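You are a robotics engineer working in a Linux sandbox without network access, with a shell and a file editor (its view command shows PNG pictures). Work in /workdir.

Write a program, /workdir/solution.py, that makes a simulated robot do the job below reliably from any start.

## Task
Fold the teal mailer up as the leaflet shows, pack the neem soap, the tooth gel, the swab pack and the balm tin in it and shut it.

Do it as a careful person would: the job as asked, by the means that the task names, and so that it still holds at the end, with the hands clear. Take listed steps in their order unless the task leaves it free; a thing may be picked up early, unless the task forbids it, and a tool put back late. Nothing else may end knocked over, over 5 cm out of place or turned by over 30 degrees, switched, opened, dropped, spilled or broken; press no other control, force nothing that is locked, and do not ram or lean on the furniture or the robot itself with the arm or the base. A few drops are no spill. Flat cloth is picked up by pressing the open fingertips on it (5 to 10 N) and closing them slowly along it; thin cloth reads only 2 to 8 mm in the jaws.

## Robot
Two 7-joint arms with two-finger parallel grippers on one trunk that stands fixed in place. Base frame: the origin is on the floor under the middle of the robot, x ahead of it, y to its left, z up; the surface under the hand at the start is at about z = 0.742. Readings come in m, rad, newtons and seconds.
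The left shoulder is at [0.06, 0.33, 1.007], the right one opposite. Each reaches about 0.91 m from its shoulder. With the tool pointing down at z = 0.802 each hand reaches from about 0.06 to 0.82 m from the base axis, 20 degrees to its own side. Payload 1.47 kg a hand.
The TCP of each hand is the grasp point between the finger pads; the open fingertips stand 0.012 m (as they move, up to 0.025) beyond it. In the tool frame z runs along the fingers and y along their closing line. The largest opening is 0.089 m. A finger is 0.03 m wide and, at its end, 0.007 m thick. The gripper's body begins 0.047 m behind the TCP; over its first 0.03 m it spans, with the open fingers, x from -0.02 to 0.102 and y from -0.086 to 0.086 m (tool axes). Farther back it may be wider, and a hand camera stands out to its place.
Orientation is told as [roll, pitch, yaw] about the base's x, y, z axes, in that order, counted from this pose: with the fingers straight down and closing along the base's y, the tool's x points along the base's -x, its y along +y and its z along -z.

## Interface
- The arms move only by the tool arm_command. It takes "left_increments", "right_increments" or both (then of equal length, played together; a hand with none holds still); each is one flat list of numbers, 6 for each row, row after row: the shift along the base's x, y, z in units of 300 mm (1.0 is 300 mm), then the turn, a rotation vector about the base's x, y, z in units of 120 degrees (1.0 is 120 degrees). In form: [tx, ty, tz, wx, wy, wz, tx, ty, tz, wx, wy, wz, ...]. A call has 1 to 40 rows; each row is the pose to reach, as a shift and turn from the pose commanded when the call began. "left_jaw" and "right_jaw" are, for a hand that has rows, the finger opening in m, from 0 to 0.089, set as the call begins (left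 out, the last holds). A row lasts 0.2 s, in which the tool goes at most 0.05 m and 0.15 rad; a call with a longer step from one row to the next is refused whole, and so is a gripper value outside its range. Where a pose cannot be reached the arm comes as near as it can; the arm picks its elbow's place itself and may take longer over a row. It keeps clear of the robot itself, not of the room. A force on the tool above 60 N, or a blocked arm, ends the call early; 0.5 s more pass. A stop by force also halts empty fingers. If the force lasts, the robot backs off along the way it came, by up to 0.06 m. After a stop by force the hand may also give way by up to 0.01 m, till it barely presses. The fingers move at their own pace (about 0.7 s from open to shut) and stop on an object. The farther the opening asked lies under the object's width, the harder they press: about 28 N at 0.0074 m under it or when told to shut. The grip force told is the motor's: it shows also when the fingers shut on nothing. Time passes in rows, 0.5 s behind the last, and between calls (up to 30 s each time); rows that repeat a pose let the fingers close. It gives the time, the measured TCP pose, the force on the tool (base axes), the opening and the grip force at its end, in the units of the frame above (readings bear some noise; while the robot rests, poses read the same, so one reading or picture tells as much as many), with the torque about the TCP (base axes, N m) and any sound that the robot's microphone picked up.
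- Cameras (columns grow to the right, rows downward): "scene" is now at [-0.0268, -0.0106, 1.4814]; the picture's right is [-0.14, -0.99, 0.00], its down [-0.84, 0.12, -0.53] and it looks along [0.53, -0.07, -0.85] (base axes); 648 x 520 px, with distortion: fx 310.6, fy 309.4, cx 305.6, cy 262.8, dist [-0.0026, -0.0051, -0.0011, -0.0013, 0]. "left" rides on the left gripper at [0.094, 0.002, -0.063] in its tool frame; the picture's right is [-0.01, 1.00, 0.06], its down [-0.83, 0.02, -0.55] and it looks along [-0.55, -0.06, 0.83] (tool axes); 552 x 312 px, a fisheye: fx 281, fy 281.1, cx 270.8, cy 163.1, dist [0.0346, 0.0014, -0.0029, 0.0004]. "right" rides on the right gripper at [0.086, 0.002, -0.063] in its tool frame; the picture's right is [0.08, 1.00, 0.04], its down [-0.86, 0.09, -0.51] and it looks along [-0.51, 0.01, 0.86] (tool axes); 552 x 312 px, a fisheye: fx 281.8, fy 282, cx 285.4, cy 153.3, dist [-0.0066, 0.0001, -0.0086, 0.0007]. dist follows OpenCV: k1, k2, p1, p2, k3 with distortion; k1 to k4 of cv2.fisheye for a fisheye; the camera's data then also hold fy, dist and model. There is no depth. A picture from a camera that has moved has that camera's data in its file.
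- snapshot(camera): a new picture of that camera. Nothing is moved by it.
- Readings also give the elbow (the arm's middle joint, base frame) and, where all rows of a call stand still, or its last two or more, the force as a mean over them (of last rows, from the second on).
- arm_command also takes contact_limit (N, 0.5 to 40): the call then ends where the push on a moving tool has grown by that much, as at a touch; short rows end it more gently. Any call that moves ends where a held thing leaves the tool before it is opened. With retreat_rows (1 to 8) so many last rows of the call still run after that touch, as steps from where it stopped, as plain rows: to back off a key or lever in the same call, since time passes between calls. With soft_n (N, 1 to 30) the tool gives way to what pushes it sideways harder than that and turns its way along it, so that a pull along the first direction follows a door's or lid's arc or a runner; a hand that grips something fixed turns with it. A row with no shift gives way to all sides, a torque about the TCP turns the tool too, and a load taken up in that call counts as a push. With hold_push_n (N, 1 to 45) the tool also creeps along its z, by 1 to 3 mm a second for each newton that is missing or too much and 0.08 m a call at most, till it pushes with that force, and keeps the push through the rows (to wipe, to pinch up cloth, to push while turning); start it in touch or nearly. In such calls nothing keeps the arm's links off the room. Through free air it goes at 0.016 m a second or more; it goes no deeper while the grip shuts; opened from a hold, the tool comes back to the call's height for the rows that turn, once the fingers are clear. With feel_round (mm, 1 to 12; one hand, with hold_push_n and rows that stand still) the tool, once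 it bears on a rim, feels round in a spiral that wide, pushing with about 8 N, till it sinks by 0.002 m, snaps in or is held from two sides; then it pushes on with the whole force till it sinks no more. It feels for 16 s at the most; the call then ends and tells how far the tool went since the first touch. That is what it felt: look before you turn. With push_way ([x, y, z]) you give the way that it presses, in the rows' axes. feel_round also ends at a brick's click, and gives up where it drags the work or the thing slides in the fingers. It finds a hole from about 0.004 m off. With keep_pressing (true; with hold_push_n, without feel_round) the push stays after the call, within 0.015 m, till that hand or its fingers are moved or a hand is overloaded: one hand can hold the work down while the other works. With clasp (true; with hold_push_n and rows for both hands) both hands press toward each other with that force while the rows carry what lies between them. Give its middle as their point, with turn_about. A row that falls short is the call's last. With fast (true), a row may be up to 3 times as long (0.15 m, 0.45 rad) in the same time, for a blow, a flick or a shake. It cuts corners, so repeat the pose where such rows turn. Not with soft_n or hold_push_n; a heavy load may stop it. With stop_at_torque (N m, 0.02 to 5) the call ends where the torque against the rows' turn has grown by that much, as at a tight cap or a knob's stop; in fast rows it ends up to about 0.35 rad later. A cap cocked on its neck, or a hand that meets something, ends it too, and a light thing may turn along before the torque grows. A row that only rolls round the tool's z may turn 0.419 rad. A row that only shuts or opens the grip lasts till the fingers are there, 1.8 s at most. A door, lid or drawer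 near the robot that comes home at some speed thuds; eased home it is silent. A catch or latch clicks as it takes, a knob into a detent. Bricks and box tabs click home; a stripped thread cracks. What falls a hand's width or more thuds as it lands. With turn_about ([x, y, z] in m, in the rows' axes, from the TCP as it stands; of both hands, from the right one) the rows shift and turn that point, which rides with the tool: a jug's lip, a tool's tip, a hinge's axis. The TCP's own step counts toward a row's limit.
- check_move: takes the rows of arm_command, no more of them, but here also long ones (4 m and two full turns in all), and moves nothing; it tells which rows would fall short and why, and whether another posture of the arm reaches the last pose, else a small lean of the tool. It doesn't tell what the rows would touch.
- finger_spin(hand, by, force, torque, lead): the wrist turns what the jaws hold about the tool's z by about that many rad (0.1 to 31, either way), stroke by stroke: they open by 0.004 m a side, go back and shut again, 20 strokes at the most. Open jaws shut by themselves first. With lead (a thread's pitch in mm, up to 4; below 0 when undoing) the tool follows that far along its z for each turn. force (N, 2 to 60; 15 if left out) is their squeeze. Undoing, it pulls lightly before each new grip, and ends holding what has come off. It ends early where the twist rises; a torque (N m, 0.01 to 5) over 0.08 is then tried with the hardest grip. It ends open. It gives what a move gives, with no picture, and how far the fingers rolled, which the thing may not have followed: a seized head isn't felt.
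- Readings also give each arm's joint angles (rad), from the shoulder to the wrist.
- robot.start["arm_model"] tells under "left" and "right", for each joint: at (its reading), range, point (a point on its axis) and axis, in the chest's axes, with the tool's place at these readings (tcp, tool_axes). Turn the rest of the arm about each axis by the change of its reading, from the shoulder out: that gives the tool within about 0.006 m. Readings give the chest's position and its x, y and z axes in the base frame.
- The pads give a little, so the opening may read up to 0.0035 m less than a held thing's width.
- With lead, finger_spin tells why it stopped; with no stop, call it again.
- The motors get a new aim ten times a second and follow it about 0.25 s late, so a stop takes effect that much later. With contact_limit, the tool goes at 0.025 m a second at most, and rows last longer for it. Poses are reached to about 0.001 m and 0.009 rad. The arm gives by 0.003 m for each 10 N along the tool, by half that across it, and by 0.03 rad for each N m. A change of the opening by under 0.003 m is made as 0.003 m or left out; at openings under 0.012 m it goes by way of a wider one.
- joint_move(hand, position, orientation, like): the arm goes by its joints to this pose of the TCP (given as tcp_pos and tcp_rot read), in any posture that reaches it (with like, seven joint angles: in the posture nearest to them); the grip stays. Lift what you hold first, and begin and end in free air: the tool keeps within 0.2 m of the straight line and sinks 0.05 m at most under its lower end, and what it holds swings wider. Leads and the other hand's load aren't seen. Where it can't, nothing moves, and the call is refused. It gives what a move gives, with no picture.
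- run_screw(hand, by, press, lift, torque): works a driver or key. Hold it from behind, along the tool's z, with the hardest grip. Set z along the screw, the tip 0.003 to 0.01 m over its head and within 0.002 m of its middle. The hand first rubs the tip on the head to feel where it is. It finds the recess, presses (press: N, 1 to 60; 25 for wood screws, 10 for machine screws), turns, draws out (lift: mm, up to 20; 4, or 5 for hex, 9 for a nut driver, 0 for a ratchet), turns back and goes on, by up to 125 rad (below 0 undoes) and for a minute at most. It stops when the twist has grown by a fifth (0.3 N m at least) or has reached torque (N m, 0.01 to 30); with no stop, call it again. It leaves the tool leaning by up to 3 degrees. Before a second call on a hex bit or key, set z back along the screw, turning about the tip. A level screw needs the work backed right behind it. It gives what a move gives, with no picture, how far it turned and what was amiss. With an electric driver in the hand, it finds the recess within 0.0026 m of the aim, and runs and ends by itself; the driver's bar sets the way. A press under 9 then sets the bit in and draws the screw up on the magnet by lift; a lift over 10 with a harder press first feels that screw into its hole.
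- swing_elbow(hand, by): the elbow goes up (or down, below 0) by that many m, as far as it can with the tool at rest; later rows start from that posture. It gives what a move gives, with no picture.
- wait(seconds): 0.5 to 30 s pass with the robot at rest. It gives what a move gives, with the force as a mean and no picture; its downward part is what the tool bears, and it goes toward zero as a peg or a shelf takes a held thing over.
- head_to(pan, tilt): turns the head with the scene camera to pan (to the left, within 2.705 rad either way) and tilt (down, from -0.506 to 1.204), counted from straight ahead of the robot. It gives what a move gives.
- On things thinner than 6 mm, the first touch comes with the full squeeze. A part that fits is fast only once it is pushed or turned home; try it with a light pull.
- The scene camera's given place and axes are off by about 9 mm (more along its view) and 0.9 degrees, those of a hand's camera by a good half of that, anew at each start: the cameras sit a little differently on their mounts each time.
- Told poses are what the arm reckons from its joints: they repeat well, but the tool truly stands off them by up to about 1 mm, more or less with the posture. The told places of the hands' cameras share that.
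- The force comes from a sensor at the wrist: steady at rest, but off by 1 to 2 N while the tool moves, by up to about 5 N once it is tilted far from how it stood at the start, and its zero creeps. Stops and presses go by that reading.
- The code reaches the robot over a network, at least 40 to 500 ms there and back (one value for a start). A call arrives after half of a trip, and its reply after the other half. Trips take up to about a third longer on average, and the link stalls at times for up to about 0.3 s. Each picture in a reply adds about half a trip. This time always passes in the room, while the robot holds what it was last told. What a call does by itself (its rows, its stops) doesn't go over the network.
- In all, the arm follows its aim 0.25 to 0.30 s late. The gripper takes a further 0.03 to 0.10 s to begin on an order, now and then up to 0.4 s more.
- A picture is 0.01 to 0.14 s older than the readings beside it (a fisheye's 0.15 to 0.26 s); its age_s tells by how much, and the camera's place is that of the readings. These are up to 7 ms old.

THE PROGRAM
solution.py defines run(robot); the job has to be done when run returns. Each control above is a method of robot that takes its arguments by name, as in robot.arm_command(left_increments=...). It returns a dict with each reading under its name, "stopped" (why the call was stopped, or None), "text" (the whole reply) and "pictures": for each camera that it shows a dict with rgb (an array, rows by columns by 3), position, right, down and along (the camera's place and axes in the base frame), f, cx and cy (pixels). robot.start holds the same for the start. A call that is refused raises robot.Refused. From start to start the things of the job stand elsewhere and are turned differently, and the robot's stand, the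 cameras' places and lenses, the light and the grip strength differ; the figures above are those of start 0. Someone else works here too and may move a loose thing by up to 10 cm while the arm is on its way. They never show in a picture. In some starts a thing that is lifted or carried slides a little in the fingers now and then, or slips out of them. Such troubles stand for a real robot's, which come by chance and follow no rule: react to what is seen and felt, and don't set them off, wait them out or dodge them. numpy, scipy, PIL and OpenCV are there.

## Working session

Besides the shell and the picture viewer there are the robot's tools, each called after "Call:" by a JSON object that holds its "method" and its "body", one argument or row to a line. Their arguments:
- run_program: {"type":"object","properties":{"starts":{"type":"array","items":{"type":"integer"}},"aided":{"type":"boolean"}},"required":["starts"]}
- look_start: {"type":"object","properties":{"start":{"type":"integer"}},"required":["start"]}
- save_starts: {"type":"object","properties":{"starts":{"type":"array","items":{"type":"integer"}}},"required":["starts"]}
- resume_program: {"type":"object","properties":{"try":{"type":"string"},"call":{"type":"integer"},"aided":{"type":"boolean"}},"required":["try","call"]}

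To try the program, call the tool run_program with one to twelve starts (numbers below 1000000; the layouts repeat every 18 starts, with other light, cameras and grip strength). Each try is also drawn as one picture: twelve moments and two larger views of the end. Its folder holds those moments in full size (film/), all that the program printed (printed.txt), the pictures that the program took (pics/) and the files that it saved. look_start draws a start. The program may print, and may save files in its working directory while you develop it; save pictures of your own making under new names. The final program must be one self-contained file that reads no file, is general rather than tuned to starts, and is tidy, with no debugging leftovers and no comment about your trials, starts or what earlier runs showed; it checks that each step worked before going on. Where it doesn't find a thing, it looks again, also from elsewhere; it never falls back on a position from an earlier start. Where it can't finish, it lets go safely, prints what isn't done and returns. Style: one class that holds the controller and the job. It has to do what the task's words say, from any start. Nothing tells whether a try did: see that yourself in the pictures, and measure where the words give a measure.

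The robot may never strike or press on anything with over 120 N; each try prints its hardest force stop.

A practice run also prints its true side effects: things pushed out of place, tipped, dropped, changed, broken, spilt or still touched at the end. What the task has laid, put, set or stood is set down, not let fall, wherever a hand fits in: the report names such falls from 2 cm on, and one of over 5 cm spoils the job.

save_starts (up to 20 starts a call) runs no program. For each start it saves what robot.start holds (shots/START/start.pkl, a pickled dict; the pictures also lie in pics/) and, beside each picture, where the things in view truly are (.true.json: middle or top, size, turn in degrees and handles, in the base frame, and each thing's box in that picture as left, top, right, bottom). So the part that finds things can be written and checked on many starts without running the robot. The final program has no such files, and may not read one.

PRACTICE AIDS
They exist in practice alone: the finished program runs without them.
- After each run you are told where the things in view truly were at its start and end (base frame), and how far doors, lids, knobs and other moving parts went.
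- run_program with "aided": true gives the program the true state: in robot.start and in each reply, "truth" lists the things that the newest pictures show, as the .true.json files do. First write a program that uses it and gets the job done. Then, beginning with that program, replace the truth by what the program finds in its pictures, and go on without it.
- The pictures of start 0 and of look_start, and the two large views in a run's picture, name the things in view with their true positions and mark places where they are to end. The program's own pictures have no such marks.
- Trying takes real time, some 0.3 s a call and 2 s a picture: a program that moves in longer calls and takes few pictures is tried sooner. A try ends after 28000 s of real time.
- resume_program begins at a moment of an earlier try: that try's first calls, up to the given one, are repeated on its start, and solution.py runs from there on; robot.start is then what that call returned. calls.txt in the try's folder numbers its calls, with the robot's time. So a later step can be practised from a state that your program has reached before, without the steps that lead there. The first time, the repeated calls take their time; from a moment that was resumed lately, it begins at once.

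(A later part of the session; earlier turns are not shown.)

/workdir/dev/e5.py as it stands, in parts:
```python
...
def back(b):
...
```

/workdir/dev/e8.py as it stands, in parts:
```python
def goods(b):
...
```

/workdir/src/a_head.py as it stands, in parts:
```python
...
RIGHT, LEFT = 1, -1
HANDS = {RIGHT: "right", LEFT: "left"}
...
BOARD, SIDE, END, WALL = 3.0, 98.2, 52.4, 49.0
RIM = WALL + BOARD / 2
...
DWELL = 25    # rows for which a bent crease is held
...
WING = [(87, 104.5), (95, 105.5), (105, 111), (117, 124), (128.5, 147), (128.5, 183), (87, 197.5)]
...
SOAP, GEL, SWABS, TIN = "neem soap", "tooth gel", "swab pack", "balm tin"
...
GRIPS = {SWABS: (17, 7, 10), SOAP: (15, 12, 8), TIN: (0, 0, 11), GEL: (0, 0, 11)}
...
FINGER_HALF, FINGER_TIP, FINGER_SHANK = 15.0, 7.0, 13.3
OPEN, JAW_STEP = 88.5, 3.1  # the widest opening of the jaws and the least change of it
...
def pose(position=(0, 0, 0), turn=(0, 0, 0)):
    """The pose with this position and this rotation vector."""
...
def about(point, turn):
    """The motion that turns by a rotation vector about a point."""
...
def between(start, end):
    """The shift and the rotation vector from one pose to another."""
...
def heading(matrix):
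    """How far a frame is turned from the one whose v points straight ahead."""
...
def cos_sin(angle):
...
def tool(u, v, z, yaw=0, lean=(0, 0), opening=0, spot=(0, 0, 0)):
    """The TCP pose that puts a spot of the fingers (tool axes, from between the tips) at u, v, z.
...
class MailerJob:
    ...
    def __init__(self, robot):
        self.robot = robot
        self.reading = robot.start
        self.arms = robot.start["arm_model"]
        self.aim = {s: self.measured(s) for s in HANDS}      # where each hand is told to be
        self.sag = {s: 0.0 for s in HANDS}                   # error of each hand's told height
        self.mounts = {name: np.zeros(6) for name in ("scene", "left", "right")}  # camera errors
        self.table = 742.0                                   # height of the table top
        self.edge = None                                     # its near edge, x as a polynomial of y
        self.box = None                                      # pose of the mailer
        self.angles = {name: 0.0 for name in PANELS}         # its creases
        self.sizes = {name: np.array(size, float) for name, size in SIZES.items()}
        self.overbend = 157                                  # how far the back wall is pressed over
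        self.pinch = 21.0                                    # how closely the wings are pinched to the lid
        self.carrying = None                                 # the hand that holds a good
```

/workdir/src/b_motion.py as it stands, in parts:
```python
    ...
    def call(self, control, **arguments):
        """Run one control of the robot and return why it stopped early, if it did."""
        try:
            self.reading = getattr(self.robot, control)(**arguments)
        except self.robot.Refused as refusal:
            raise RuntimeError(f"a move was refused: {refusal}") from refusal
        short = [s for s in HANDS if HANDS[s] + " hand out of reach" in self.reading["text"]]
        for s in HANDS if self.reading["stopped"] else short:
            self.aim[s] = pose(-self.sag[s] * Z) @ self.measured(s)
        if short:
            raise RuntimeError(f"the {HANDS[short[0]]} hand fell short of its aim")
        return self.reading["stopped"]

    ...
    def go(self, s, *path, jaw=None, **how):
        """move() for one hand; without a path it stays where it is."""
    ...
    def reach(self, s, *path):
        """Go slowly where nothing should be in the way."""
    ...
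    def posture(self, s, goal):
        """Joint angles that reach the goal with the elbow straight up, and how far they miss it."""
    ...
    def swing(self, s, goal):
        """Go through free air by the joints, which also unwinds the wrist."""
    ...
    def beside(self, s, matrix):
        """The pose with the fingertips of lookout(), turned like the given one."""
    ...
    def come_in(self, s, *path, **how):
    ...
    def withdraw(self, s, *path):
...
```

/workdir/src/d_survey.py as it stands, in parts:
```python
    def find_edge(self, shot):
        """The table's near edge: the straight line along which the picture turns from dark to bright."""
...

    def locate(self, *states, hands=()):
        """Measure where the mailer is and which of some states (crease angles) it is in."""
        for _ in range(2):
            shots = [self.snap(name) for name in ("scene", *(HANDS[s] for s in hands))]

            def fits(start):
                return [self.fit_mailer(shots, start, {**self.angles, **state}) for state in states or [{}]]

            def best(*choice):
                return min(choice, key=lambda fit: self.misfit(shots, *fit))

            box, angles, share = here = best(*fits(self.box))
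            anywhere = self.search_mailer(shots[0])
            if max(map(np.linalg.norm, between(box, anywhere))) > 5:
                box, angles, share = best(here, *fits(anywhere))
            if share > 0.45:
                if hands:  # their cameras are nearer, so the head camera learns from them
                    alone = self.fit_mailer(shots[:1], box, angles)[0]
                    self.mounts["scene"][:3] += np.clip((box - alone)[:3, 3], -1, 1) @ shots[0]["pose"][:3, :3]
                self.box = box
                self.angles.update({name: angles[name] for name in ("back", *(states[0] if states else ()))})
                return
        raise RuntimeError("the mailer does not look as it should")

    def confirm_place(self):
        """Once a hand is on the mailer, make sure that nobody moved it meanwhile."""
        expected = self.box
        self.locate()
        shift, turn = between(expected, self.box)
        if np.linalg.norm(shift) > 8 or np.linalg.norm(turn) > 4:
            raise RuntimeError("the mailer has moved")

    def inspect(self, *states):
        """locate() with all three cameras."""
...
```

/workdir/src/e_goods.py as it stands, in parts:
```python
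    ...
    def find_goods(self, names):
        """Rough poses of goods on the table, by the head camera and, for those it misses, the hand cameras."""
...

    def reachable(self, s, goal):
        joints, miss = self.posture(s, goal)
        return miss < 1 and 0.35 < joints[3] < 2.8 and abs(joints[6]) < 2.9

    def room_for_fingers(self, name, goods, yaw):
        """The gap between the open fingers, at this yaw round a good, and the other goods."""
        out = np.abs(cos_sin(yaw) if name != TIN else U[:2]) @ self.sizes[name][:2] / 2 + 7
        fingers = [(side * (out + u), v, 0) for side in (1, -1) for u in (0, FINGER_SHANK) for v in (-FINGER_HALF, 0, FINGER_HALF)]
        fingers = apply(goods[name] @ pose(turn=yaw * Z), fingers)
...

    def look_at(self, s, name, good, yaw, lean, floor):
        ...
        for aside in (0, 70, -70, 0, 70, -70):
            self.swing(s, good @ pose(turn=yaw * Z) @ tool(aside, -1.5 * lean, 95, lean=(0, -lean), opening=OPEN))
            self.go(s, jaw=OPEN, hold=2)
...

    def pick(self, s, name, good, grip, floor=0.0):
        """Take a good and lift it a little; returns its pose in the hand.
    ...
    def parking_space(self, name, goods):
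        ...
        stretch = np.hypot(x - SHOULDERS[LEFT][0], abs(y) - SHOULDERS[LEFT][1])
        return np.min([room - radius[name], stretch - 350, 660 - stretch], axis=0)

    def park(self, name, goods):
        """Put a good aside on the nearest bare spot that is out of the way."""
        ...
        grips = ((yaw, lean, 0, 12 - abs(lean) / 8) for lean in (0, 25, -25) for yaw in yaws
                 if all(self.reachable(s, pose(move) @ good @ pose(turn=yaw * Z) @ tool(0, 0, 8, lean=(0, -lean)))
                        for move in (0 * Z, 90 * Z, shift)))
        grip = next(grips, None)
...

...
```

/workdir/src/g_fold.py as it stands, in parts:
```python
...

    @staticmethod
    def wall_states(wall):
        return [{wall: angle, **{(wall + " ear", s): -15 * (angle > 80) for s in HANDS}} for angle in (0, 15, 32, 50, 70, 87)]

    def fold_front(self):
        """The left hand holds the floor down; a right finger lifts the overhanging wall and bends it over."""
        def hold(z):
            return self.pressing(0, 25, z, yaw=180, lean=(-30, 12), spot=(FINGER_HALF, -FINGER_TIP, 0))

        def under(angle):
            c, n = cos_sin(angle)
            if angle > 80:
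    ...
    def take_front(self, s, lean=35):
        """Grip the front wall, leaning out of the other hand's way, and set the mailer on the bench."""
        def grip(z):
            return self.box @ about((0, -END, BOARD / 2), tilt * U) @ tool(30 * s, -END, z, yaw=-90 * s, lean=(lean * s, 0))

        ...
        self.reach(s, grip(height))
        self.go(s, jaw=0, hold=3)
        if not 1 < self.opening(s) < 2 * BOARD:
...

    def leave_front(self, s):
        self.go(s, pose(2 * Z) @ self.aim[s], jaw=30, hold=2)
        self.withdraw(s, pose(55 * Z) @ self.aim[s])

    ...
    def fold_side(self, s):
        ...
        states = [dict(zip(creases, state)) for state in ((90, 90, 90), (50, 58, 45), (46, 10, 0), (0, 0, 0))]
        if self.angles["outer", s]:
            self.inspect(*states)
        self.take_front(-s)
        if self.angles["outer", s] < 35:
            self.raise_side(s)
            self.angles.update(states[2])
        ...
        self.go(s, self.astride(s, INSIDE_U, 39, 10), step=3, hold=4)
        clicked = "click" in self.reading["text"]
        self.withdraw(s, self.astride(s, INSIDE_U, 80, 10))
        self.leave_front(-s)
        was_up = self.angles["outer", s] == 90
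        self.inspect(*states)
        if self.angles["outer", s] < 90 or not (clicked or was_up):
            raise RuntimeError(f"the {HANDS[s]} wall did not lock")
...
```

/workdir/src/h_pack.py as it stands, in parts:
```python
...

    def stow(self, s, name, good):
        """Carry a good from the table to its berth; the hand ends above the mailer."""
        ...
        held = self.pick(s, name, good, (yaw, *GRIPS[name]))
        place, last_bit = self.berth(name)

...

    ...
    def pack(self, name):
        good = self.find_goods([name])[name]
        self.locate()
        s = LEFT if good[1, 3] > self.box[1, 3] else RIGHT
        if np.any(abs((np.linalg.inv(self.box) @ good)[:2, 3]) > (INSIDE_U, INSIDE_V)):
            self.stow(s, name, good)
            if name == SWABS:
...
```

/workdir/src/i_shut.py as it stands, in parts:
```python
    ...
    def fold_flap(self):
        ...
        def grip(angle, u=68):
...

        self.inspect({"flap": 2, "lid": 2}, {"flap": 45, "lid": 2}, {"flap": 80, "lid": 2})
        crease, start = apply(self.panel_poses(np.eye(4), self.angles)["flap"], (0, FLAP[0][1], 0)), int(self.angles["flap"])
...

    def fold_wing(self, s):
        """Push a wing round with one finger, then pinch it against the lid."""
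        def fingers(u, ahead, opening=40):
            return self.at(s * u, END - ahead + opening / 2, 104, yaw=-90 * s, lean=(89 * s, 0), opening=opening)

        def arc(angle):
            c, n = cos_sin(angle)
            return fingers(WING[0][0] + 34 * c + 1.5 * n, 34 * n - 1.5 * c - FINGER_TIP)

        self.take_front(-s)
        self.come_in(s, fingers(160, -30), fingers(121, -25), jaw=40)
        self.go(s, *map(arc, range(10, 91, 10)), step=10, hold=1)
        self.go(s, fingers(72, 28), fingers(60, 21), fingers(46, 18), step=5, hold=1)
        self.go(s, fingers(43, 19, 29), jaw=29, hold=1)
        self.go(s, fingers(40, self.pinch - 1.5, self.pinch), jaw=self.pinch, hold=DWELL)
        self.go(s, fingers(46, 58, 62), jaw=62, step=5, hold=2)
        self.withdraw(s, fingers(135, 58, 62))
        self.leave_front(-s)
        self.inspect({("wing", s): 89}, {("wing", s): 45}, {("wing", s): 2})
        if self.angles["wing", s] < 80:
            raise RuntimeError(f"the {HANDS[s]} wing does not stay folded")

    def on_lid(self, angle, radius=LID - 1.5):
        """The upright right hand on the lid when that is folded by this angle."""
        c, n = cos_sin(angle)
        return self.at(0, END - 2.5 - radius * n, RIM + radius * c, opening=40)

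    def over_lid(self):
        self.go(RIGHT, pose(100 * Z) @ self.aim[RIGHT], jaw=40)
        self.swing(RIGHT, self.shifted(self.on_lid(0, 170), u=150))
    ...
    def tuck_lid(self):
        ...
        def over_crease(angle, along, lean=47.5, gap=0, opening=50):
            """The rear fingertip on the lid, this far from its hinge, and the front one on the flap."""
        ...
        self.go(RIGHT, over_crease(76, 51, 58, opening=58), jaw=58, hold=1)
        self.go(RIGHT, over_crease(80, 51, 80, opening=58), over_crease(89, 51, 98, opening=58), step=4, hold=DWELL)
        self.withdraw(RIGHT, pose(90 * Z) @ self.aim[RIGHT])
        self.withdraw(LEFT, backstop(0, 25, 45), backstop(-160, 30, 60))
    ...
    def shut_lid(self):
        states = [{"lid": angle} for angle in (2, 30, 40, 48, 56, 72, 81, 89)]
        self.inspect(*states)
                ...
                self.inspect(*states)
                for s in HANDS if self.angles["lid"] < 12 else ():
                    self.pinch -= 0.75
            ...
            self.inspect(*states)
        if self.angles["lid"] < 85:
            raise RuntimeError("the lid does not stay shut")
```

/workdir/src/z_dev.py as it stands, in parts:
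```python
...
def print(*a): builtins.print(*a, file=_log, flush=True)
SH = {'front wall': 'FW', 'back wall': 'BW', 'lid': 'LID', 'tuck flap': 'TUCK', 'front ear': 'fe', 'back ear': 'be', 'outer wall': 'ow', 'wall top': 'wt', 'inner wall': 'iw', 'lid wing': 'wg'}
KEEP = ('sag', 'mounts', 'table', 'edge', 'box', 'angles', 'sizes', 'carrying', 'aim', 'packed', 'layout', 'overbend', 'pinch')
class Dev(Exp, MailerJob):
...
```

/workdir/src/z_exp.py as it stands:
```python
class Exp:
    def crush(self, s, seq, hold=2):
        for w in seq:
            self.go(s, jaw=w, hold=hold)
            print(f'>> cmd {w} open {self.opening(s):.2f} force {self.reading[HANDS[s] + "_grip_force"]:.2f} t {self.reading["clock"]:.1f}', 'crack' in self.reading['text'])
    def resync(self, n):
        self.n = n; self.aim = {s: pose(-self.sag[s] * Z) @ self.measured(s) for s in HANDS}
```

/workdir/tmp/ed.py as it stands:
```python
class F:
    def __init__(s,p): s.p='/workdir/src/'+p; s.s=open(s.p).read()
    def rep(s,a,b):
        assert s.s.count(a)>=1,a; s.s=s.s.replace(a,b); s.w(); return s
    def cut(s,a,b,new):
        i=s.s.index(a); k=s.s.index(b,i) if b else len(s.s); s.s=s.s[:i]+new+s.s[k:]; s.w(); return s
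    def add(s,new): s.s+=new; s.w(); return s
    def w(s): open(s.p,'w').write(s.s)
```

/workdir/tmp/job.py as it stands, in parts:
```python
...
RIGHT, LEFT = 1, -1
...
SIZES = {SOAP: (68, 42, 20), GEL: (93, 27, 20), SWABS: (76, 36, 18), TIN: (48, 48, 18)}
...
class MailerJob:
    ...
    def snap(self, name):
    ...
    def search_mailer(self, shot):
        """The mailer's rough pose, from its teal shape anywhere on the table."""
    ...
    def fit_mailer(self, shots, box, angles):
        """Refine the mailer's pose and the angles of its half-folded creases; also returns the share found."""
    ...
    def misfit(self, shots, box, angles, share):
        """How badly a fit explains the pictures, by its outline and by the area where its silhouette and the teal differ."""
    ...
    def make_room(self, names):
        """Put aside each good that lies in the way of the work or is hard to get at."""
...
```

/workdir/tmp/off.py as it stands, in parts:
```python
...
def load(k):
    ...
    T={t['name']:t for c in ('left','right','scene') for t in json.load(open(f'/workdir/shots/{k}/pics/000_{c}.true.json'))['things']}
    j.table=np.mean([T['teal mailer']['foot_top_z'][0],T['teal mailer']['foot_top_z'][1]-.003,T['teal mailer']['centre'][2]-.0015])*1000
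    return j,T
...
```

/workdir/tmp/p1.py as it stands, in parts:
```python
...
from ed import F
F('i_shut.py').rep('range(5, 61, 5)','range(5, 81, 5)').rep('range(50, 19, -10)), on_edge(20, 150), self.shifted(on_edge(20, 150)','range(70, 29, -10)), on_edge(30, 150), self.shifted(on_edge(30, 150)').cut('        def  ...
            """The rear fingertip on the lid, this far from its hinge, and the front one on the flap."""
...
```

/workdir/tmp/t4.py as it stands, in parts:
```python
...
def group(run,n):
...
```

```bash
cd /workdir/tmp && python3 - <<'E'
from ed import F
F('a_head.py').rep('self.overbend = 157 ','self.overbend = 155 ').rep('''        self.pinch = 21.0                                    # how closely the wings are pinched to the lid
''','''        self.pinch = 21.0                                    # how closely the wings are pinched to the lid
        self.clicks = 0                                      # how many have been heard
''')
F('b_motion.py').rep('''        short = [s for s''','''        self.clicks += self.reading["text"].count("click")
        short = [s for s''')
f=F('d_survey.py')
f.cut('    def locate(self','    def confirm_place','''    def locate(self, *states, hands=()):
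        """Measure where the mailer is and which of some states (crease angles) it is in."""
        loose = [wall for wall in ("front", "back") if self.angles[wall] % 90]
        for _ in range(2):
            shots = [self.snap(name) for name in ("scene", *(HANDS[s] for s in hands))]

            def best(start, guesses, *others):
                fits = [self.fit_mailer(shots, start, guess) for guess in guesses]
                return min(*[fits + list(others)], key=lambda fit: self.misfit(shots, *fit))

            expected = [{**self.angles, **state} for state in states or [{}]]
            found, anywhere = best(self.box, expected), self.search_mailer(shots[0])
            if max(map(np.linalg.norm, between(found[0], anywhere))) > 5:
                found = best(anywhere, expected, found)
            for wall in loose:
                if found[2] < 0.6:  # this wall may have been knocked
                    found = best(anywhere, [{**found[1], wall: angle} for angle in (55, 70, 85, 95)], found)
            box, angles, share = found
            if share > 0.45:
                if hands:  # their cameras are nearer, so the head camera learns from them
                    alone = self.fit_mailer(shots[:1], box, angles)[0]
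                    self.mounts["scene"][:3] += np.clip((box - alone)[:3, 3], -1, 1) @ shots[0]["pose"][:3, :3]
                self.box = box
                self.angles.update({name: angles[name] for name in (*loose, *(states[0] if states else ()))})
                return
        raise RuntimeError("the mailer does not look as it should")

''')
f.rep('min(*[fits + list(others)], key','min([*fits, *others], key')
f=F('g_fold.py')
f.rep('''        return [{wall: angle, **{(wall + " ear", s): -15 * (angle > 80) for s in HANDS}} for angle in (0, 15, 32, 50, 70, 87)]
''','''        """What a wall may look like; bending it far over also bends its ears back."""
        upright, ears = (85, -10) if wall == "front" else (92, -28)
        return [{wall: angle, **{(wall + " ear", s): ears * (angle == upright) for s in HANDS}}
                for angle in (0, 15, 32, 50, 70, upright)]
''')
f.cut('        def grip(z):\n            return self.box @ about((0, -END','        self.go(s, jaw=0, hold=3)','''        def grip(z, out=0):
            return self.box @ about((0, -END, BOARD / 2), tilt * U) @ tool(30 * s, -END - out, z, yaw=-90 * s, lean=(lean * s, 0))

        # A loose wall is held just short of upright; a locked one high and narrowly, clear of the goods and wings.
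        tilt, height, jaw = (2, 26, 40) if self.angles["front"] != 90 else (0, 36, 22)
        self.swing(s, self.beside(s, grip(70)))
        self.go(s, jaw=jaw)
        self.locate()
        slant = WALL * cos_sin(self.angles["front"] + 8)[0] * (self.angles["front"] < 82)
        self.go(s, grip(70, slant))
        self.reach(s, grip(44, slant), grip(height))
''')
f.rep('self.go(s, pose(2 * Z) @ self.aim[s], jaw=30, hold=2)','self.go(s, pose(2 * Z) @ self.aim[s], jaw=22 if self.angles["front"] == 90 else 30, hold=3)')
f.rep('''        if self.angles["outer", s]:
            self.inspect(*states)
        self.take_front(-s)
''','''        if self.angles["outer", s]:
            self.inspect(*states)
        was_up, clicks = self.angles["outer", s] == 90, self.clicks
        self.take_front(-s)
''').rep('''        clicked = "click" in self.reading["text"]
''','').rep('''        was_up = self.angles["outer", s] == 90
        self.inspect''','''        self.inspect''').rep('not (clicked or was_up)','not (self.clicks > clicks or was_up)')
f=F('i_shut.py')
f.cut('    def fold_wing(self','    def on_lid(','''    def fold_wing(self, s):
        """Push a wing round with one finger, then pinch it against the lid."""
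        def fingers(u, ahead, opening=40):
            return (self.box @ about((0, END, RIM), tilt * U)
                    @ tool(s * u, END - ahead + opening / 2, 104, yaw=-90 * s, lean=(89 * s, 0), opening=opening))

        def arc(angle):
            c, n = cos_sin(angle)
            return fingers(WING[0][0] + 34 * c + 1.5 * n, 34 * n - 1.5 * c - FINGER_TIP)

        tilt = self.angles["lid"] * (self.angles["lid"] > 7)
        self.take_front(-s, lean=35 + tilt)
        self.come_in(s, fingers(160, -30), fingers(121, -25), jaw=40)
        self.go(s, *map(arc, range(10, 91, 10)), step=10, hold=1)
        self.go(s, fingers(72, 28), fingers(60, 21), fingers(46, 18), step=5, hold=1)
        # The jaws close before the hand follows: a wing that is let spring back jams between them.
        for u, opening in ((44, 33), (42, 27), (40, self.pinch)):
            self.go(s, jaw=opening, hold=1)
            self.go(s, fingers(u, self.pinch - 2, opening))
        jammed = self.opening(s) > self.pinch + 2.5
        self.go(s, hold=0 if jammed else DWELL)
        self.go(s, fingers(46, 58, 62), jaw=62, step=5, hold=2)
        self.withdraw(s, fingers(135, 58, 62))
        self.leave_front(-s)
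        self.inspect({("wing", s): 89}, {("wing", s): 45}, {("wing", s): 2})
        if jammed or self.angles["wing", s] < 83:
            raise RuntimeError(f"the {HANDS[s]} wing does not stay folded")

''')
f.rep('''        self.go(RIGHT, over_crease(80, 51, 80, opening=58), over_crease(89, 51, 98, opening=58), step=4, hold=DWELL)
''','''        self.go(RIGHT, over_crease(80, 51, 72, opening=72), jaw=72, step=4, hold=1)
        self.go(RIGHT, over_crease(94, 51, 100, opening=72), step=4, hold=DWELL)
''')
f.rep('(2, 30, 40, 48, 56, 72, 81, 89)','(2, 18, 30, 40, 48, 56, 72, 81, 91)').rep('if self.angles["lid"] < 12 else','if self.angles["lid"] < 26 else').rep('if self.angles["lid"] < 85:','if self.angles["lid"] < 81:')
f=F('e_goods.py')
f.rep('660 - stretch','610 - stretch')
f.cut('    def reachable(self','    def room_for_fingers','''    @staticmethod
    def viewpoint(good, yaw, lean, aside=0):
        return good @ pose(turn=yaw * Z) @ tool(aside, -1.5 * lean, 95, lean=(0, -lean), opening=OPEN)

    def reachable(self, s, good, yaw, lean):
        """Whether a hand can both look at a good and grip it in this way."""
        goals = self.viewpoint(good, yaw, lean), good @ pose(turn=yaw * Z) @ tool(0, -lean, 8, lean=(0, -lean))
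        return all(miss < 1 and 0.35 < joints[3] < 2.8 and abs(joints[6]) < 2.9
                   for joints, miss in (self.posture(s, goal) for goal in goals))

''')
f.rep('self.swing(s, good @ pose(turn=yaw * Z) @ tool(aside, -1.5 * lean, 95, lean=(0, -lean), opening=OPEN))','self.swing(s, self.viewpoint(good, yaw, lean, aside))')
f.rep('''                 if all(self.reachable(s, pose(move) @ good @ pose(turn=yaw * Z) @ tool(0, 0, 8, lean=(0, -lean)))
                        for move in (0 * Z, 90 * Z, shift)))''','''                 if self.reachable(s, good, yaw, lean) and self.reachable(s, pose(shift) @ good, yaw, lean))''')
f=F('h_pack.py')
f.cut('    def stow(self','        place, last_bit','''    def ways_to_take(self, s, name, goods, yaw):
        """The poses, all alike by symmetry, in which a good can be gripped for packing; the handiest first."""
        ways = [goods[name] @ pose(turn=turn * Z) for turn in range(0, 360, 30 if name == TIN else 180)
                if self.room_for_fingers(name, goods, turn + yaw) > 3]
        return sorted((way for way in ways if self.reachable(s, way, yaw, GRIPS[name][0])),
                      key=lambda way: abs((heading(way) + yaw + 115 * s + 180) % 360 - 180))

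    def stow(self, s, name, goods):
        """Carry a good from the table to its berth; the hand ends above the mailer."""
        yaw = -90 * s * (name == GEL)
        ways = self.ways_to_take(s, name, goods, yaw)
        if not ways:
            self.park(name, goods)
            raise RuntimeError(f"the {name} lay awkwardly")
        held = self.pick(s, name, ways[0], (yaw, *GRIPS[name]))
''')
f.rep('''        good = self.find_goods([name])[name]
''','''        goods = self.find_goods(list(GRIPS)[list(GRIPS).index(name):])
        good = goods[name]
''').rep('self.stow(s, name, good)','self.stow(s, name, goods)')
E
cat p1.py; cat > t5.py <<'E'
from t4 import *
for n in (189,191,202,203,206):
    try: j,hands,T,tb=group('061_start4',n)
    except Exception as e: print(n,e); continue
    if n>189: j.angles.update(A)
    t=time.time()
    try: j.locate(*(j.wall_states('back') if hands else ()),hands=hands)
    except RuntimeError as e: print(e)
    A=dict(j.angles)
    print(n,(j.box-tb)[:2,3],heading(j.box)-heading(tb),{k:round(v) for k,v in j.angles.items() if v},time.time()-t)
E
python3 t5.py
```

```text
import sys; sys.path.insert(0,'/workdir/tmp')
from ed import F
F('i_shut.py').rep('range(5, 61, 5)','range(5, 81, 5)').rep('range(50, 19, -10)), on_edge(20, 150), self.shifted(on_edge(20, 150)','range(70, 29, -10)), on_edge(30, 150), self.shifted(on_edge(30, 150)').cut('        def pinch(angle','    def shut_lid','''        def over_crease(angle, along, lean=47.5, gap=0):
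            """The rear fingertip on the lid, this far from its hinge, and the front one on the flap."""
            return (self.box @ about((0, END, RIM), angle * U)
                    @ tool(0, END + 1.5 + gap, RIM + along, yaw=-90, lean=(0, lean), opening=50, spot=25 * V))

        start = self.angles["lid"]
        self.come_in(LEFT, backstop(-160, 30, 60), backstop(0, 25, 40), jaw=60, step=25)
        self.go(LEFT, backstop(0, 1, 36), step=8, hold=1)
        self.swing(RIGHT, self.shifted(over_crease(start, 95, gap=8), u=200, z=50))
        self.confirm_place()
        self.go(RIGHT, self.shifted(over_crease(start, 95, gap=8), z=50), over_crease(start, 95, gap=8), jaw=50)
        self.go(RIGHT, over_crease(start, 74, gap=2), step=8, hold=1)
        for stage in ((55, 66), (60, 56), (62, 51), (66, 51), (70, 51), (74, 52, 58), (79, 62, 77), (90, 80, 90)):
            self.go(RIGHT, over_crease(*stage), step=4, hold=1)
        self.go(RIGHT, pose(-7 * Z) @ self.aim[RIGHT], step=3, hold=DWELL)
        self.withdraw(RIGHT, pose(90 * Z) @ self.aim[RIGHT])
        self.withdraw(LEFT, backstop(0, 25, 45), backstop(-160, 30, 60))

''').rep('pinch the flap in, steer it behind the front wall and press','bend the flap in, steer it behind the front wall and press')
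189 [-0.8   0.17] -0.7226977055962035 {'front': 69, 'back': 98, ('front ear', 1): -8, ('back ear', 1): -35, ('front ear', -1): -7, ('back ear', -1): -36} 2.254136800765991
191 [-3.37  0.32] -0.5922631139958356 {'front': 72, 'back': 97, ('front ear', 1): -8, ('back ear', 1): -35, ('front ear', -1): -7, ('back ear', -1): -36} 0.21998381614685059
202 [-2.87  0.69] -0.5632198312193708 {'front': 73, 'back': 84, ('front ear', 1): -8, ('back ear', 1): -35, ('front ear', -1): -7, ('back ear', -1): -36} 0.7061805725097656
203 [-2.9  0.7] -0.5820343949020739 {'front': 78, 'back': 84, ('front ear', 1): -8, ('back ear', 1): -35, ('front ear', -1): -7, ('back ear', -1): -36} 0.32006168365478516
206 list index out of range
```

```bash
cd /workdir/tmp && python3 - <<'E'
from ed import F
F('d_survey.py').rep('''                self.angles.update({name: angles[name] for name in (*loose, *(states[0] if states else ()))})
''','''                measured = "back", *(loose if hands else ()), *(states[0] if states else ())
                self.angles.update({name: angles[name] for name in measured})
''')
E
cat > t6.py <<'E'
from off import *
class Sim(MailerJob):
    def find_goods(s,names): return {n:s.G[n] for n in names}
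    def pick(s,h,name,good,grip): s.cur=name; s.aim[h]=pose(30*Z)@good; s.log.append(f'{name[:4]}{grip[1]}'); return np.eye(4)
    def go(s,h,*p,**k):
        if p: s.aim[h]=p[-1]
    def release(s,h,by): s.G[s.cur]=s.aim[h]; s.log.append(str(s.aim[h][:2,3].round().astype(int).tolist()))
for k in range(18):
    j,T=load(k); j.__class__=Sim; j.log=[]
    P=lambda t: pose((*(np.array(t['centre'][:2])*1000),j.table),t['yaw']*Z)
    j.box=P(T['teal mailer']); j.edge=j.find_edge(j.snap('scene')); j.G={n:P(T[n]) for n in SIZES if n in T}
    try: j.make_room(list(j.G))
    except RuntimeError as e: j.log.append(str(e))
    w=[]
    for n in j.G:
        s=LEFT if j.G[n][1,3]>0 else RIGHT
        w.append(len(j.ways_to_take(s,n,j.G,-90*s*(n==GEL))))
    print(k,f'edge {j.edge(0):.0f}',*j.log,w)
E
python3 t6.py
```

```text
0 edge 335 swab0 [571, -406] balm0 [565, 317] toot0 [424, 332] [2, 2, 2, 11]
1 edge 412 balm0 [649, 416] toot0 [463, -514] [2, 2, 2, 11]
2 edge 386 balm0 [568, -316] toot0 [652, -412] swab0 [532, 326] [2, 2, 2, 11]
3 edge 368 toot0 [535, -331] neem0 [403, -448] swab0 [580, 326] [2, 2, 1, 11]
4 edge 363 neem25 [409, 431] swab0 [547, -325] balm0 [628, -397] toot0 [544, 458] [1, 2, 2, 11]
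5 edge 330 toot0 [505, -331] balm0 [424, -412] swab0 [550, 443] [2, 2, 2, 11]
6 edge 294 balm25 [424, -316] swab0 [511, -382] toot0 [424, 332] [2, 2, 2, 12]
7 edge 411 toot0 [550, 332] neem0 [643, 416] balm0 [598, -316] [2, 2, 2, 12]
8 edge 278 toot0 [451, -331] balm0 [550, -394] neem0 [439, 323] [2, 1, 1, 11]
9 edge 336 neem0 [592, 323] swab0 [478, 326] toot0 [394, -493] [2, 1, 2, 11]
10 edge 371 neem0 [631, 323] balm0 [463, 317] toot0 [463, -487] [2, 2, 2, 11]
11 edge 404 swab0 [565, -457] toot0 [568, 479] [2, 2, 2, 11]
12 edge 353 toot0 [595, 497] swab0 [541, -325] neem0 [637, -403] balm0 [502, 428] [2, 2, 2, 11]
13 edge 307 neem0 [442, -322] toot0 [553, -409] balm0 [415, 413] [2, 2, 2, 11]
14 edge 245 neem25 [412, -415] balm0 [424, 338] swab0 [499, -340] toot0 [541, 332] [1, 2, 2, 11]
15 edge 321 swab25 [496, -361] balm0 [586, 317] toot0 [406, -445] neem0 [454, 323] [2, 2, 2, 11]
16 edge 375 toot0 [577, 374] balm0 [481, -316] swab0 [565, -385] [2, 2, 2, 11]
17 edge 329 toot0 [514, 332] neem0 [625, 386] swab0 [517, -367] [2, 2, 2, 11]
```

```bash
cd /workdir && sed -i "s/'overbend', 'pinch')/'overbend', 'pinch', 'clicks')/" src/z_dev.py && ./mk.py 'part()' && python3 -m pyflakes solution.py 2>/dev/null | head
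```

```text
(no output)
```

Call:
{"method": "run_program", "body": {
  "starts": [0,1,3,4,10,11,12,13,14,15,16,17],
  "aided": true
}}

```text
start 0: the program ran to its end; ended at 1231 s after 602 calls; force stops 0; side effects: none; picture: runs/066_start0/film.png
truly, at the start (base frame, m): teal mailer middle [0.463, 0.013, 0.744], turned -100.0 degrees; neem soap middle [0.455, -0.401, 0.753], turned 117.0 degrees; teal mailer inside top [0.467, 0.012, 0.745], turned -100.0 degrees; tooth gel middle [0.404, 0.303, 0.753], turned -53.0 degrees; swab pack middle [0.54, -0.229, 0.751], turned -70.0 degrees; balm tin middle [0.566, 0.267, 0.752], turned 33.0 degrees; teal mailer right wall top middle [0.438, -0.136, 0.744], turned to 0.0 degrees (shut 90.0, open 0.0); teal mailer right inner wall middle [0.434, -0.163, 0.744], turned to 0.0 degrees (shut 90.0, open 0.0); teal mailer right outer wall middle [0.443, -0.109, 0.744], turned to 0.0 degrees (shut 90.0, open 0.0); teal mailer right back ear middle [0.518, -0.116, 0.744], turned to 0.0 degrees (shut 90.0, open 0.0); teal mailer right front ear middle [0.369, -0.091, 0.744], turned to -0.0 degrees (shut 90.0, open 0.0); teal mailer left front ear middle [0.408, 0.141, 0.744], turned to -0.0 degrees (shut 90.0, open 0.0); teal mailer left inner wall middle [0.493, 0.188, 0.744], turned to 0.0 degrees (shut 90.0, open 0.0); teal mailer left wall top middle [0.488, 0.161, 0.744], turned to 0.0 degrees (shut 90.0, open 0.0); teal mailer left outer wall middle [0.483, 0.134, 0.744], turned to 0.0 degrees (shut 90.0, open 0.0); teal mailer right lid wing middle [0.597, -0.116, 0.744], turned to 0.0 degrees (shut 90.0, open 0.0)
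truly, at the end (base frame, m): teal mailer inside top [0.455, -0.002, 0.745], turned -90.0 degrees; teal mailer right wall top middle [0.452, -0.098, 0.793], turned to 92.3 degrees (shut 90.0, open 0.0); teal mailer left wall top middle [0.45, 0.093, 0.793], turned to 92.4 degrees (shut 90.0, open 0.0); teal mailer right outer wall middle [0.452, -0.101, 0.769], turned to 89.4 degrees (shut 90.0, open 0.0); teal mailer left outer wall middle [0.45, 0.096, 0.769], turned to 89.4 degrees (shut 90.0, open 0.0); teal mailer right inner wall middle [0.452, -0.094, 0.769], turned to 86.8 degrees (shut 90.0, open 0.0); teal mailer right lid wing middle [0.452, -0.089, 0.773], turned to 92.7 degrees (shut 90.0, open 0.0); teal mailer left inner wall middle [0.45, 0.089, 0.769], turned to 86.7 degrees (shut 90.0, open 0.0); teal mailer left lid wing middle [0.451, 0.084, 0.773], turned to 93.0 degrees (shut 90.0, open 0.0)
truly, parts that move: teal mailer right wall top turns from 90 (shut) to 0 (open) degrees: 0 at the start, 0 to 98.4 on the way, 92.3 at the end; teal mailer right inner wall turns from 90 (shut) to 0 (open) degrees: 0 at the start, 0 to 109.4 on the way, 86.8 at the end; teal mailer right outer wall turns from 90 (shut) to 0 (open) degrees: 0 at the start, 0 to 90.6 on the way, 89.4 at the end; teal mailer right back ear turns from 90 (shut) to 0 (open) degrees: 0 at the start, -39.7 to 158.3 on the way, 89.4 at the end; teal mailer right front ear turns from 90 (shut) to 0 (open) degrees: -0 at the start, -24.5 to 152.3 on the way, 89.4 at the end; teal mailer left front ear turns from 90 (shut) to 0 (open) degrees: -0 at the start, -24.5 to 151.6 on the way, 89.4 at the end; teal mailer left inner wall turns from 90 (shut) to 0 (open) degrees: 0 at the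 start, 0 to 107.8 on the way, 86.7 at the end; teal mailer left wall top turns from 90 (shut) to 0 (open) degrees: 0 at the start, -0.2 to 98.3 on the way, 92.4 at the end

start 1: the program ran to its end; ended at 1242 s after 664 calls; force stops 0; side effects: parcel hangs over the edge; picture: runs/066_start1/film.png
truly, at the start (base frame, m): teal mailer middle [0.515, -0.083, 0.744], turned -96.0 degrees; neem soap middle [0.551, 0.312, 0.753], turned 13.0 degrees; teal mailer inside top [0.519, -0.083, 0.746], turned -96.0 degrees; tooth gel middle [0.624, -0.301, 0.754], turned -57.0 degrees; swab pack middle [0.529, -0.41, 0.752], turned -88.0 degrees; balm tin middle [0.682, 0.104, 0.752], turned -160.0 degrees; teal mailer right inner wall middle [0.495, -0.26, 0.744], turned to 0.0 degrees (shut 90.0, open 0.0); teal mailer right wall top middle [0.498, -0.233, 0.744], turned to 0.0 degrees (shut 90.0, open 0.0); teal mailer right front ear middle [0.427, -0.191, 0.744], turned to -0.0 degrees (shut 90.0, open 0.0); teal mailer right outer wall middle [0.501, -0.205, 0.744], turned to 0.0 degrees (shut 90.0, open 0.0); teal mailer right back ear middle [0.577, -0.208, 0.744], turned to 0.0 degrees (shut 90.0, open 0.0); teal mailer left front ear middle [0.452, 0.042, 0.744], turned to -0.0 degrees (shut 90.0, open 0.0); teal mailer front wall middle [0.438, -0.074, 0.744], turned to 0.0 degrees (shut 90.0, open 0.0); teal mailer left wall top middle [0.531, 0.067, 0.744], turned to 0.0 degrees (shut 90.0, open 0.0); teal mailer left outer wall middle [0.528, 0.039, 0.744], turned to 0.0 degrees (shut 90.0, open 0.0); teal mailer left inner wall middle [0.534, 0.094, 0.744], turned to 0.0 degrees (shut 90.0, open 0.0)
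truly, at the end (base frame, m): balm tin middle [0.381, -0.056, 0.755], turned 94.0 degrees; teal mailer right wall top middle [0.409, -0.096, 0.793], turned to 91.1 degrees (shut 90.0, open 0.0); teal mailer left wall top middle [0.403, 0.094, 0.794], turned to 87.9 degrees (shut 90.0, open 0.0); teal mailer right outer wall middle [0.409, -0.1, 0.769], turned to 89.4 degrees (shut 90.0, open 0.0); teal mailer left outer wall middle [0.402, 0.097, 0.769], turned to 89.4 degrees (shut 90.0, open 0.0); teal mailer right lid wing middle [0.406, -0.088, 0.782], turned to 91.5 degrees (shut 90.0, open 0.0); teal mailer left lid wing middle [0.401, 0.086, 0.782], turned to 90.6 degrees (shut 90.0, open 0.0); teal mailer right inner wall middle [0.408, -0.093, 0.769], turned to 88.0 degrees (shut 90.0, open 0.0); teal mailer left inner wall middle [0.403, 0.09, 0.77], turned to 91.3 degrees (shut 90.0, open 0.0)
truly, parts that move: teal mailer right inner wall turns from 90 (shut) to 0 (open) degrees: 0 at the start, 0 to 109.1 on the way, 88 at the end; teal mailer right wall top turns from 90 (shut) to 0 (open) degrees: 0 at the start, 0 to 98.8 on the way, 91.1 at the end; teal mailer right front ear turns from 90 (shut) to 0 (open) degrees: -0 at the start, -21.4 to 152.7 on the way, 89.4 at the end; teal mailer right outer wall turns from 90 (shut) to 0 (open) degrees: 0 at the start, 0 to 90.6 on the way, 89.4 at the end; teal mailer right back ear turns from 90 (shut) to 0 (open) degrees: 0 at the start, -62.2 to 158.3 on the way, 89.4 at the end; teal mailer left front ear turns from 90 (shut) to 0 (open) degrees: -0 at the start, -21.4 to 153 on the way, 89.4 at the end; teal mailer front wall turns from 90 (shut) to 0 (open) degrees: 0 at the start, 0 to 143.8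 on the way, 89.4 at the end; teal mailer left wall top turns from 90 (shut) to 0 (open) degrees: 0 at the start, -0.2 to 98.7 on the way, 87.9 at the end

start 3: the program ran to its end; ended at 1284 s after 622 calls; force stops 0; side effects: none; picture: runs/066_start3/film.png
truly, at the start (base frame, m): teal mailer middle [0.452, 0.055, 0.734], turned -78.0 degrees; neem soap middle [0.404, -0.347, 0.742], turned 142.0 degrees; teal mailer inside top [0.456, 0.056, 0.736], turned -78.0 degrees; tooth gel middle [0.389, -0.229, 0.743], turned 40.0 degrees; swab pack middle [0.589, 0.31, 0.742], turned -95.0 degrees; balm tin middle [0.431, 0.344, 0.742], turned 116.0 degrees; teal mailer left inner wall middle [0.414, 0.229, 0.734], turned to 0.0 degrees (shut 90.0, open 0.0); teal mailer left wall top middle [0.419, 0.202, 0.734], turned to 0.0 degrees (shut 90.0, open 0.0); teal mailer left back ear middle [0.501, 0.186, 0.734], turned to 0.0 degrees (shut 90.0, open 0.0); teal mailer left outer wall middle [0.425, 0.175, 0.734], turned to 0.0 degrees (shut 90.0, open 0.0); teal mailer left lid wing middle [0.579, 0.19, 0.734], turned to 0.0 degrees (shut 90.0, open 0.0); teal mailer left front ear middle [0.353, 0.154, 0.734], turned to -0.0 degrees (shut 90.0, open 0.0); teal mailer right inner wall middle [0.49, -0.119, 0.734], turned to 0.0 degrees (shut 90.0, open 0.0); teal mailer right wall top middle [0.484, -0.092, 0.734], turned to 0.0 degrees (shut 90.0, open 0.0); teal mailer right front ear middle [0.403, -0.076, 0.734], turned to -0.0 degrees (shut 90.0, open 0.0); teal mailer right outer wall middle [0.478, -0.065, 0.734], turned to -0.0 degrees (shut 90.0, open 0.0)
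truly, at the end (base frame, m): teal mailer inside top [0.435, -0.002, 0.736], turned -89.0 degrees; teal mailer right wall top middle [0.432, -0.098, 0.783], turned to 92.4 degrees (shut 90.0, open 0.0); teal mailer left wall top middle [0.429, 0.093, 0.783], turned to 92.3 degrees (shut 90.0, open 0.0); teal mailer right outer wall middle [0.432, -0.101, 0.759], turned to 89.4 degrees (shut 90.0, open 0.0); teal mailer left outer wall middle [0.429, 0.096, 0.759], turned to 89.4 degrees (shut 90.0, open 0.0); teal mailer right inner wall middle [0.432, -0.094, 0.759], turned to 86.8 degrees (shut 90.0, open 0.0); teal mailer right lid wing middle [0.432, -0.089, 0.765], turned to 92.2 degrees (shut 90.0, open 0.0); teal mailer left inner wall middle [0.429, 0.089, 0.759], turned to 86.9 degrees (shut 90.0, open 0.0); teal mailer left lid wing middle [0.429, 0.084, 0.765], turned to 92.5 degrees (shut 90.0, open 0.0)
truly, parts that move: teal mailer left inner wall turns from 90 (shut) to 0 (open) degrees: 0 at the start, 0 to 108.3 on the way, 86.9 at the end; teal mailer left wall top turns from 90 (shut) to 0 (open) degrees: 0 at the start, -0.2 to 98.1 on the way, 92.3 at the end; teal mailer left back ear turns from 90 (shut) to 0 (open) degrees: 0 at the start, -63.9 to 156.1 on the way, 89.4 at the end; teal mailer left outer wall turns from 90 (shut) to 0 (open) degrees: 0 at the start, -0.1 to 90.6 on the way, 89.4 at the end; teal mailer left lid wing turns from 90 (shut) to 0 (open) degrees: 0 at the start, 0 to 155.5 on the way, 92.5 at the end; teal mailer left front ear turns from 90 (shut) to 0 (open) degrees: -0 at the start, -27.9 to 153.7 on the way, 89.4 at the end; teal mailer right inner wall turns from 90 (shut) to 0 (open) degrees: 0 at the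 start, 0 to 108.8 on the way, 86.8 at the end; teal mailer right wall top turns from 90 (shut) to 0 (open) degrees: 0 at the start, 0 to 98.2 on the way, 92.4 at the end

start 4: the program ran to its end; ended at 1705 s after 741 calls; force stops 0; side effects: parcel hangs over the edge; picture: runs/066_start4/film.png
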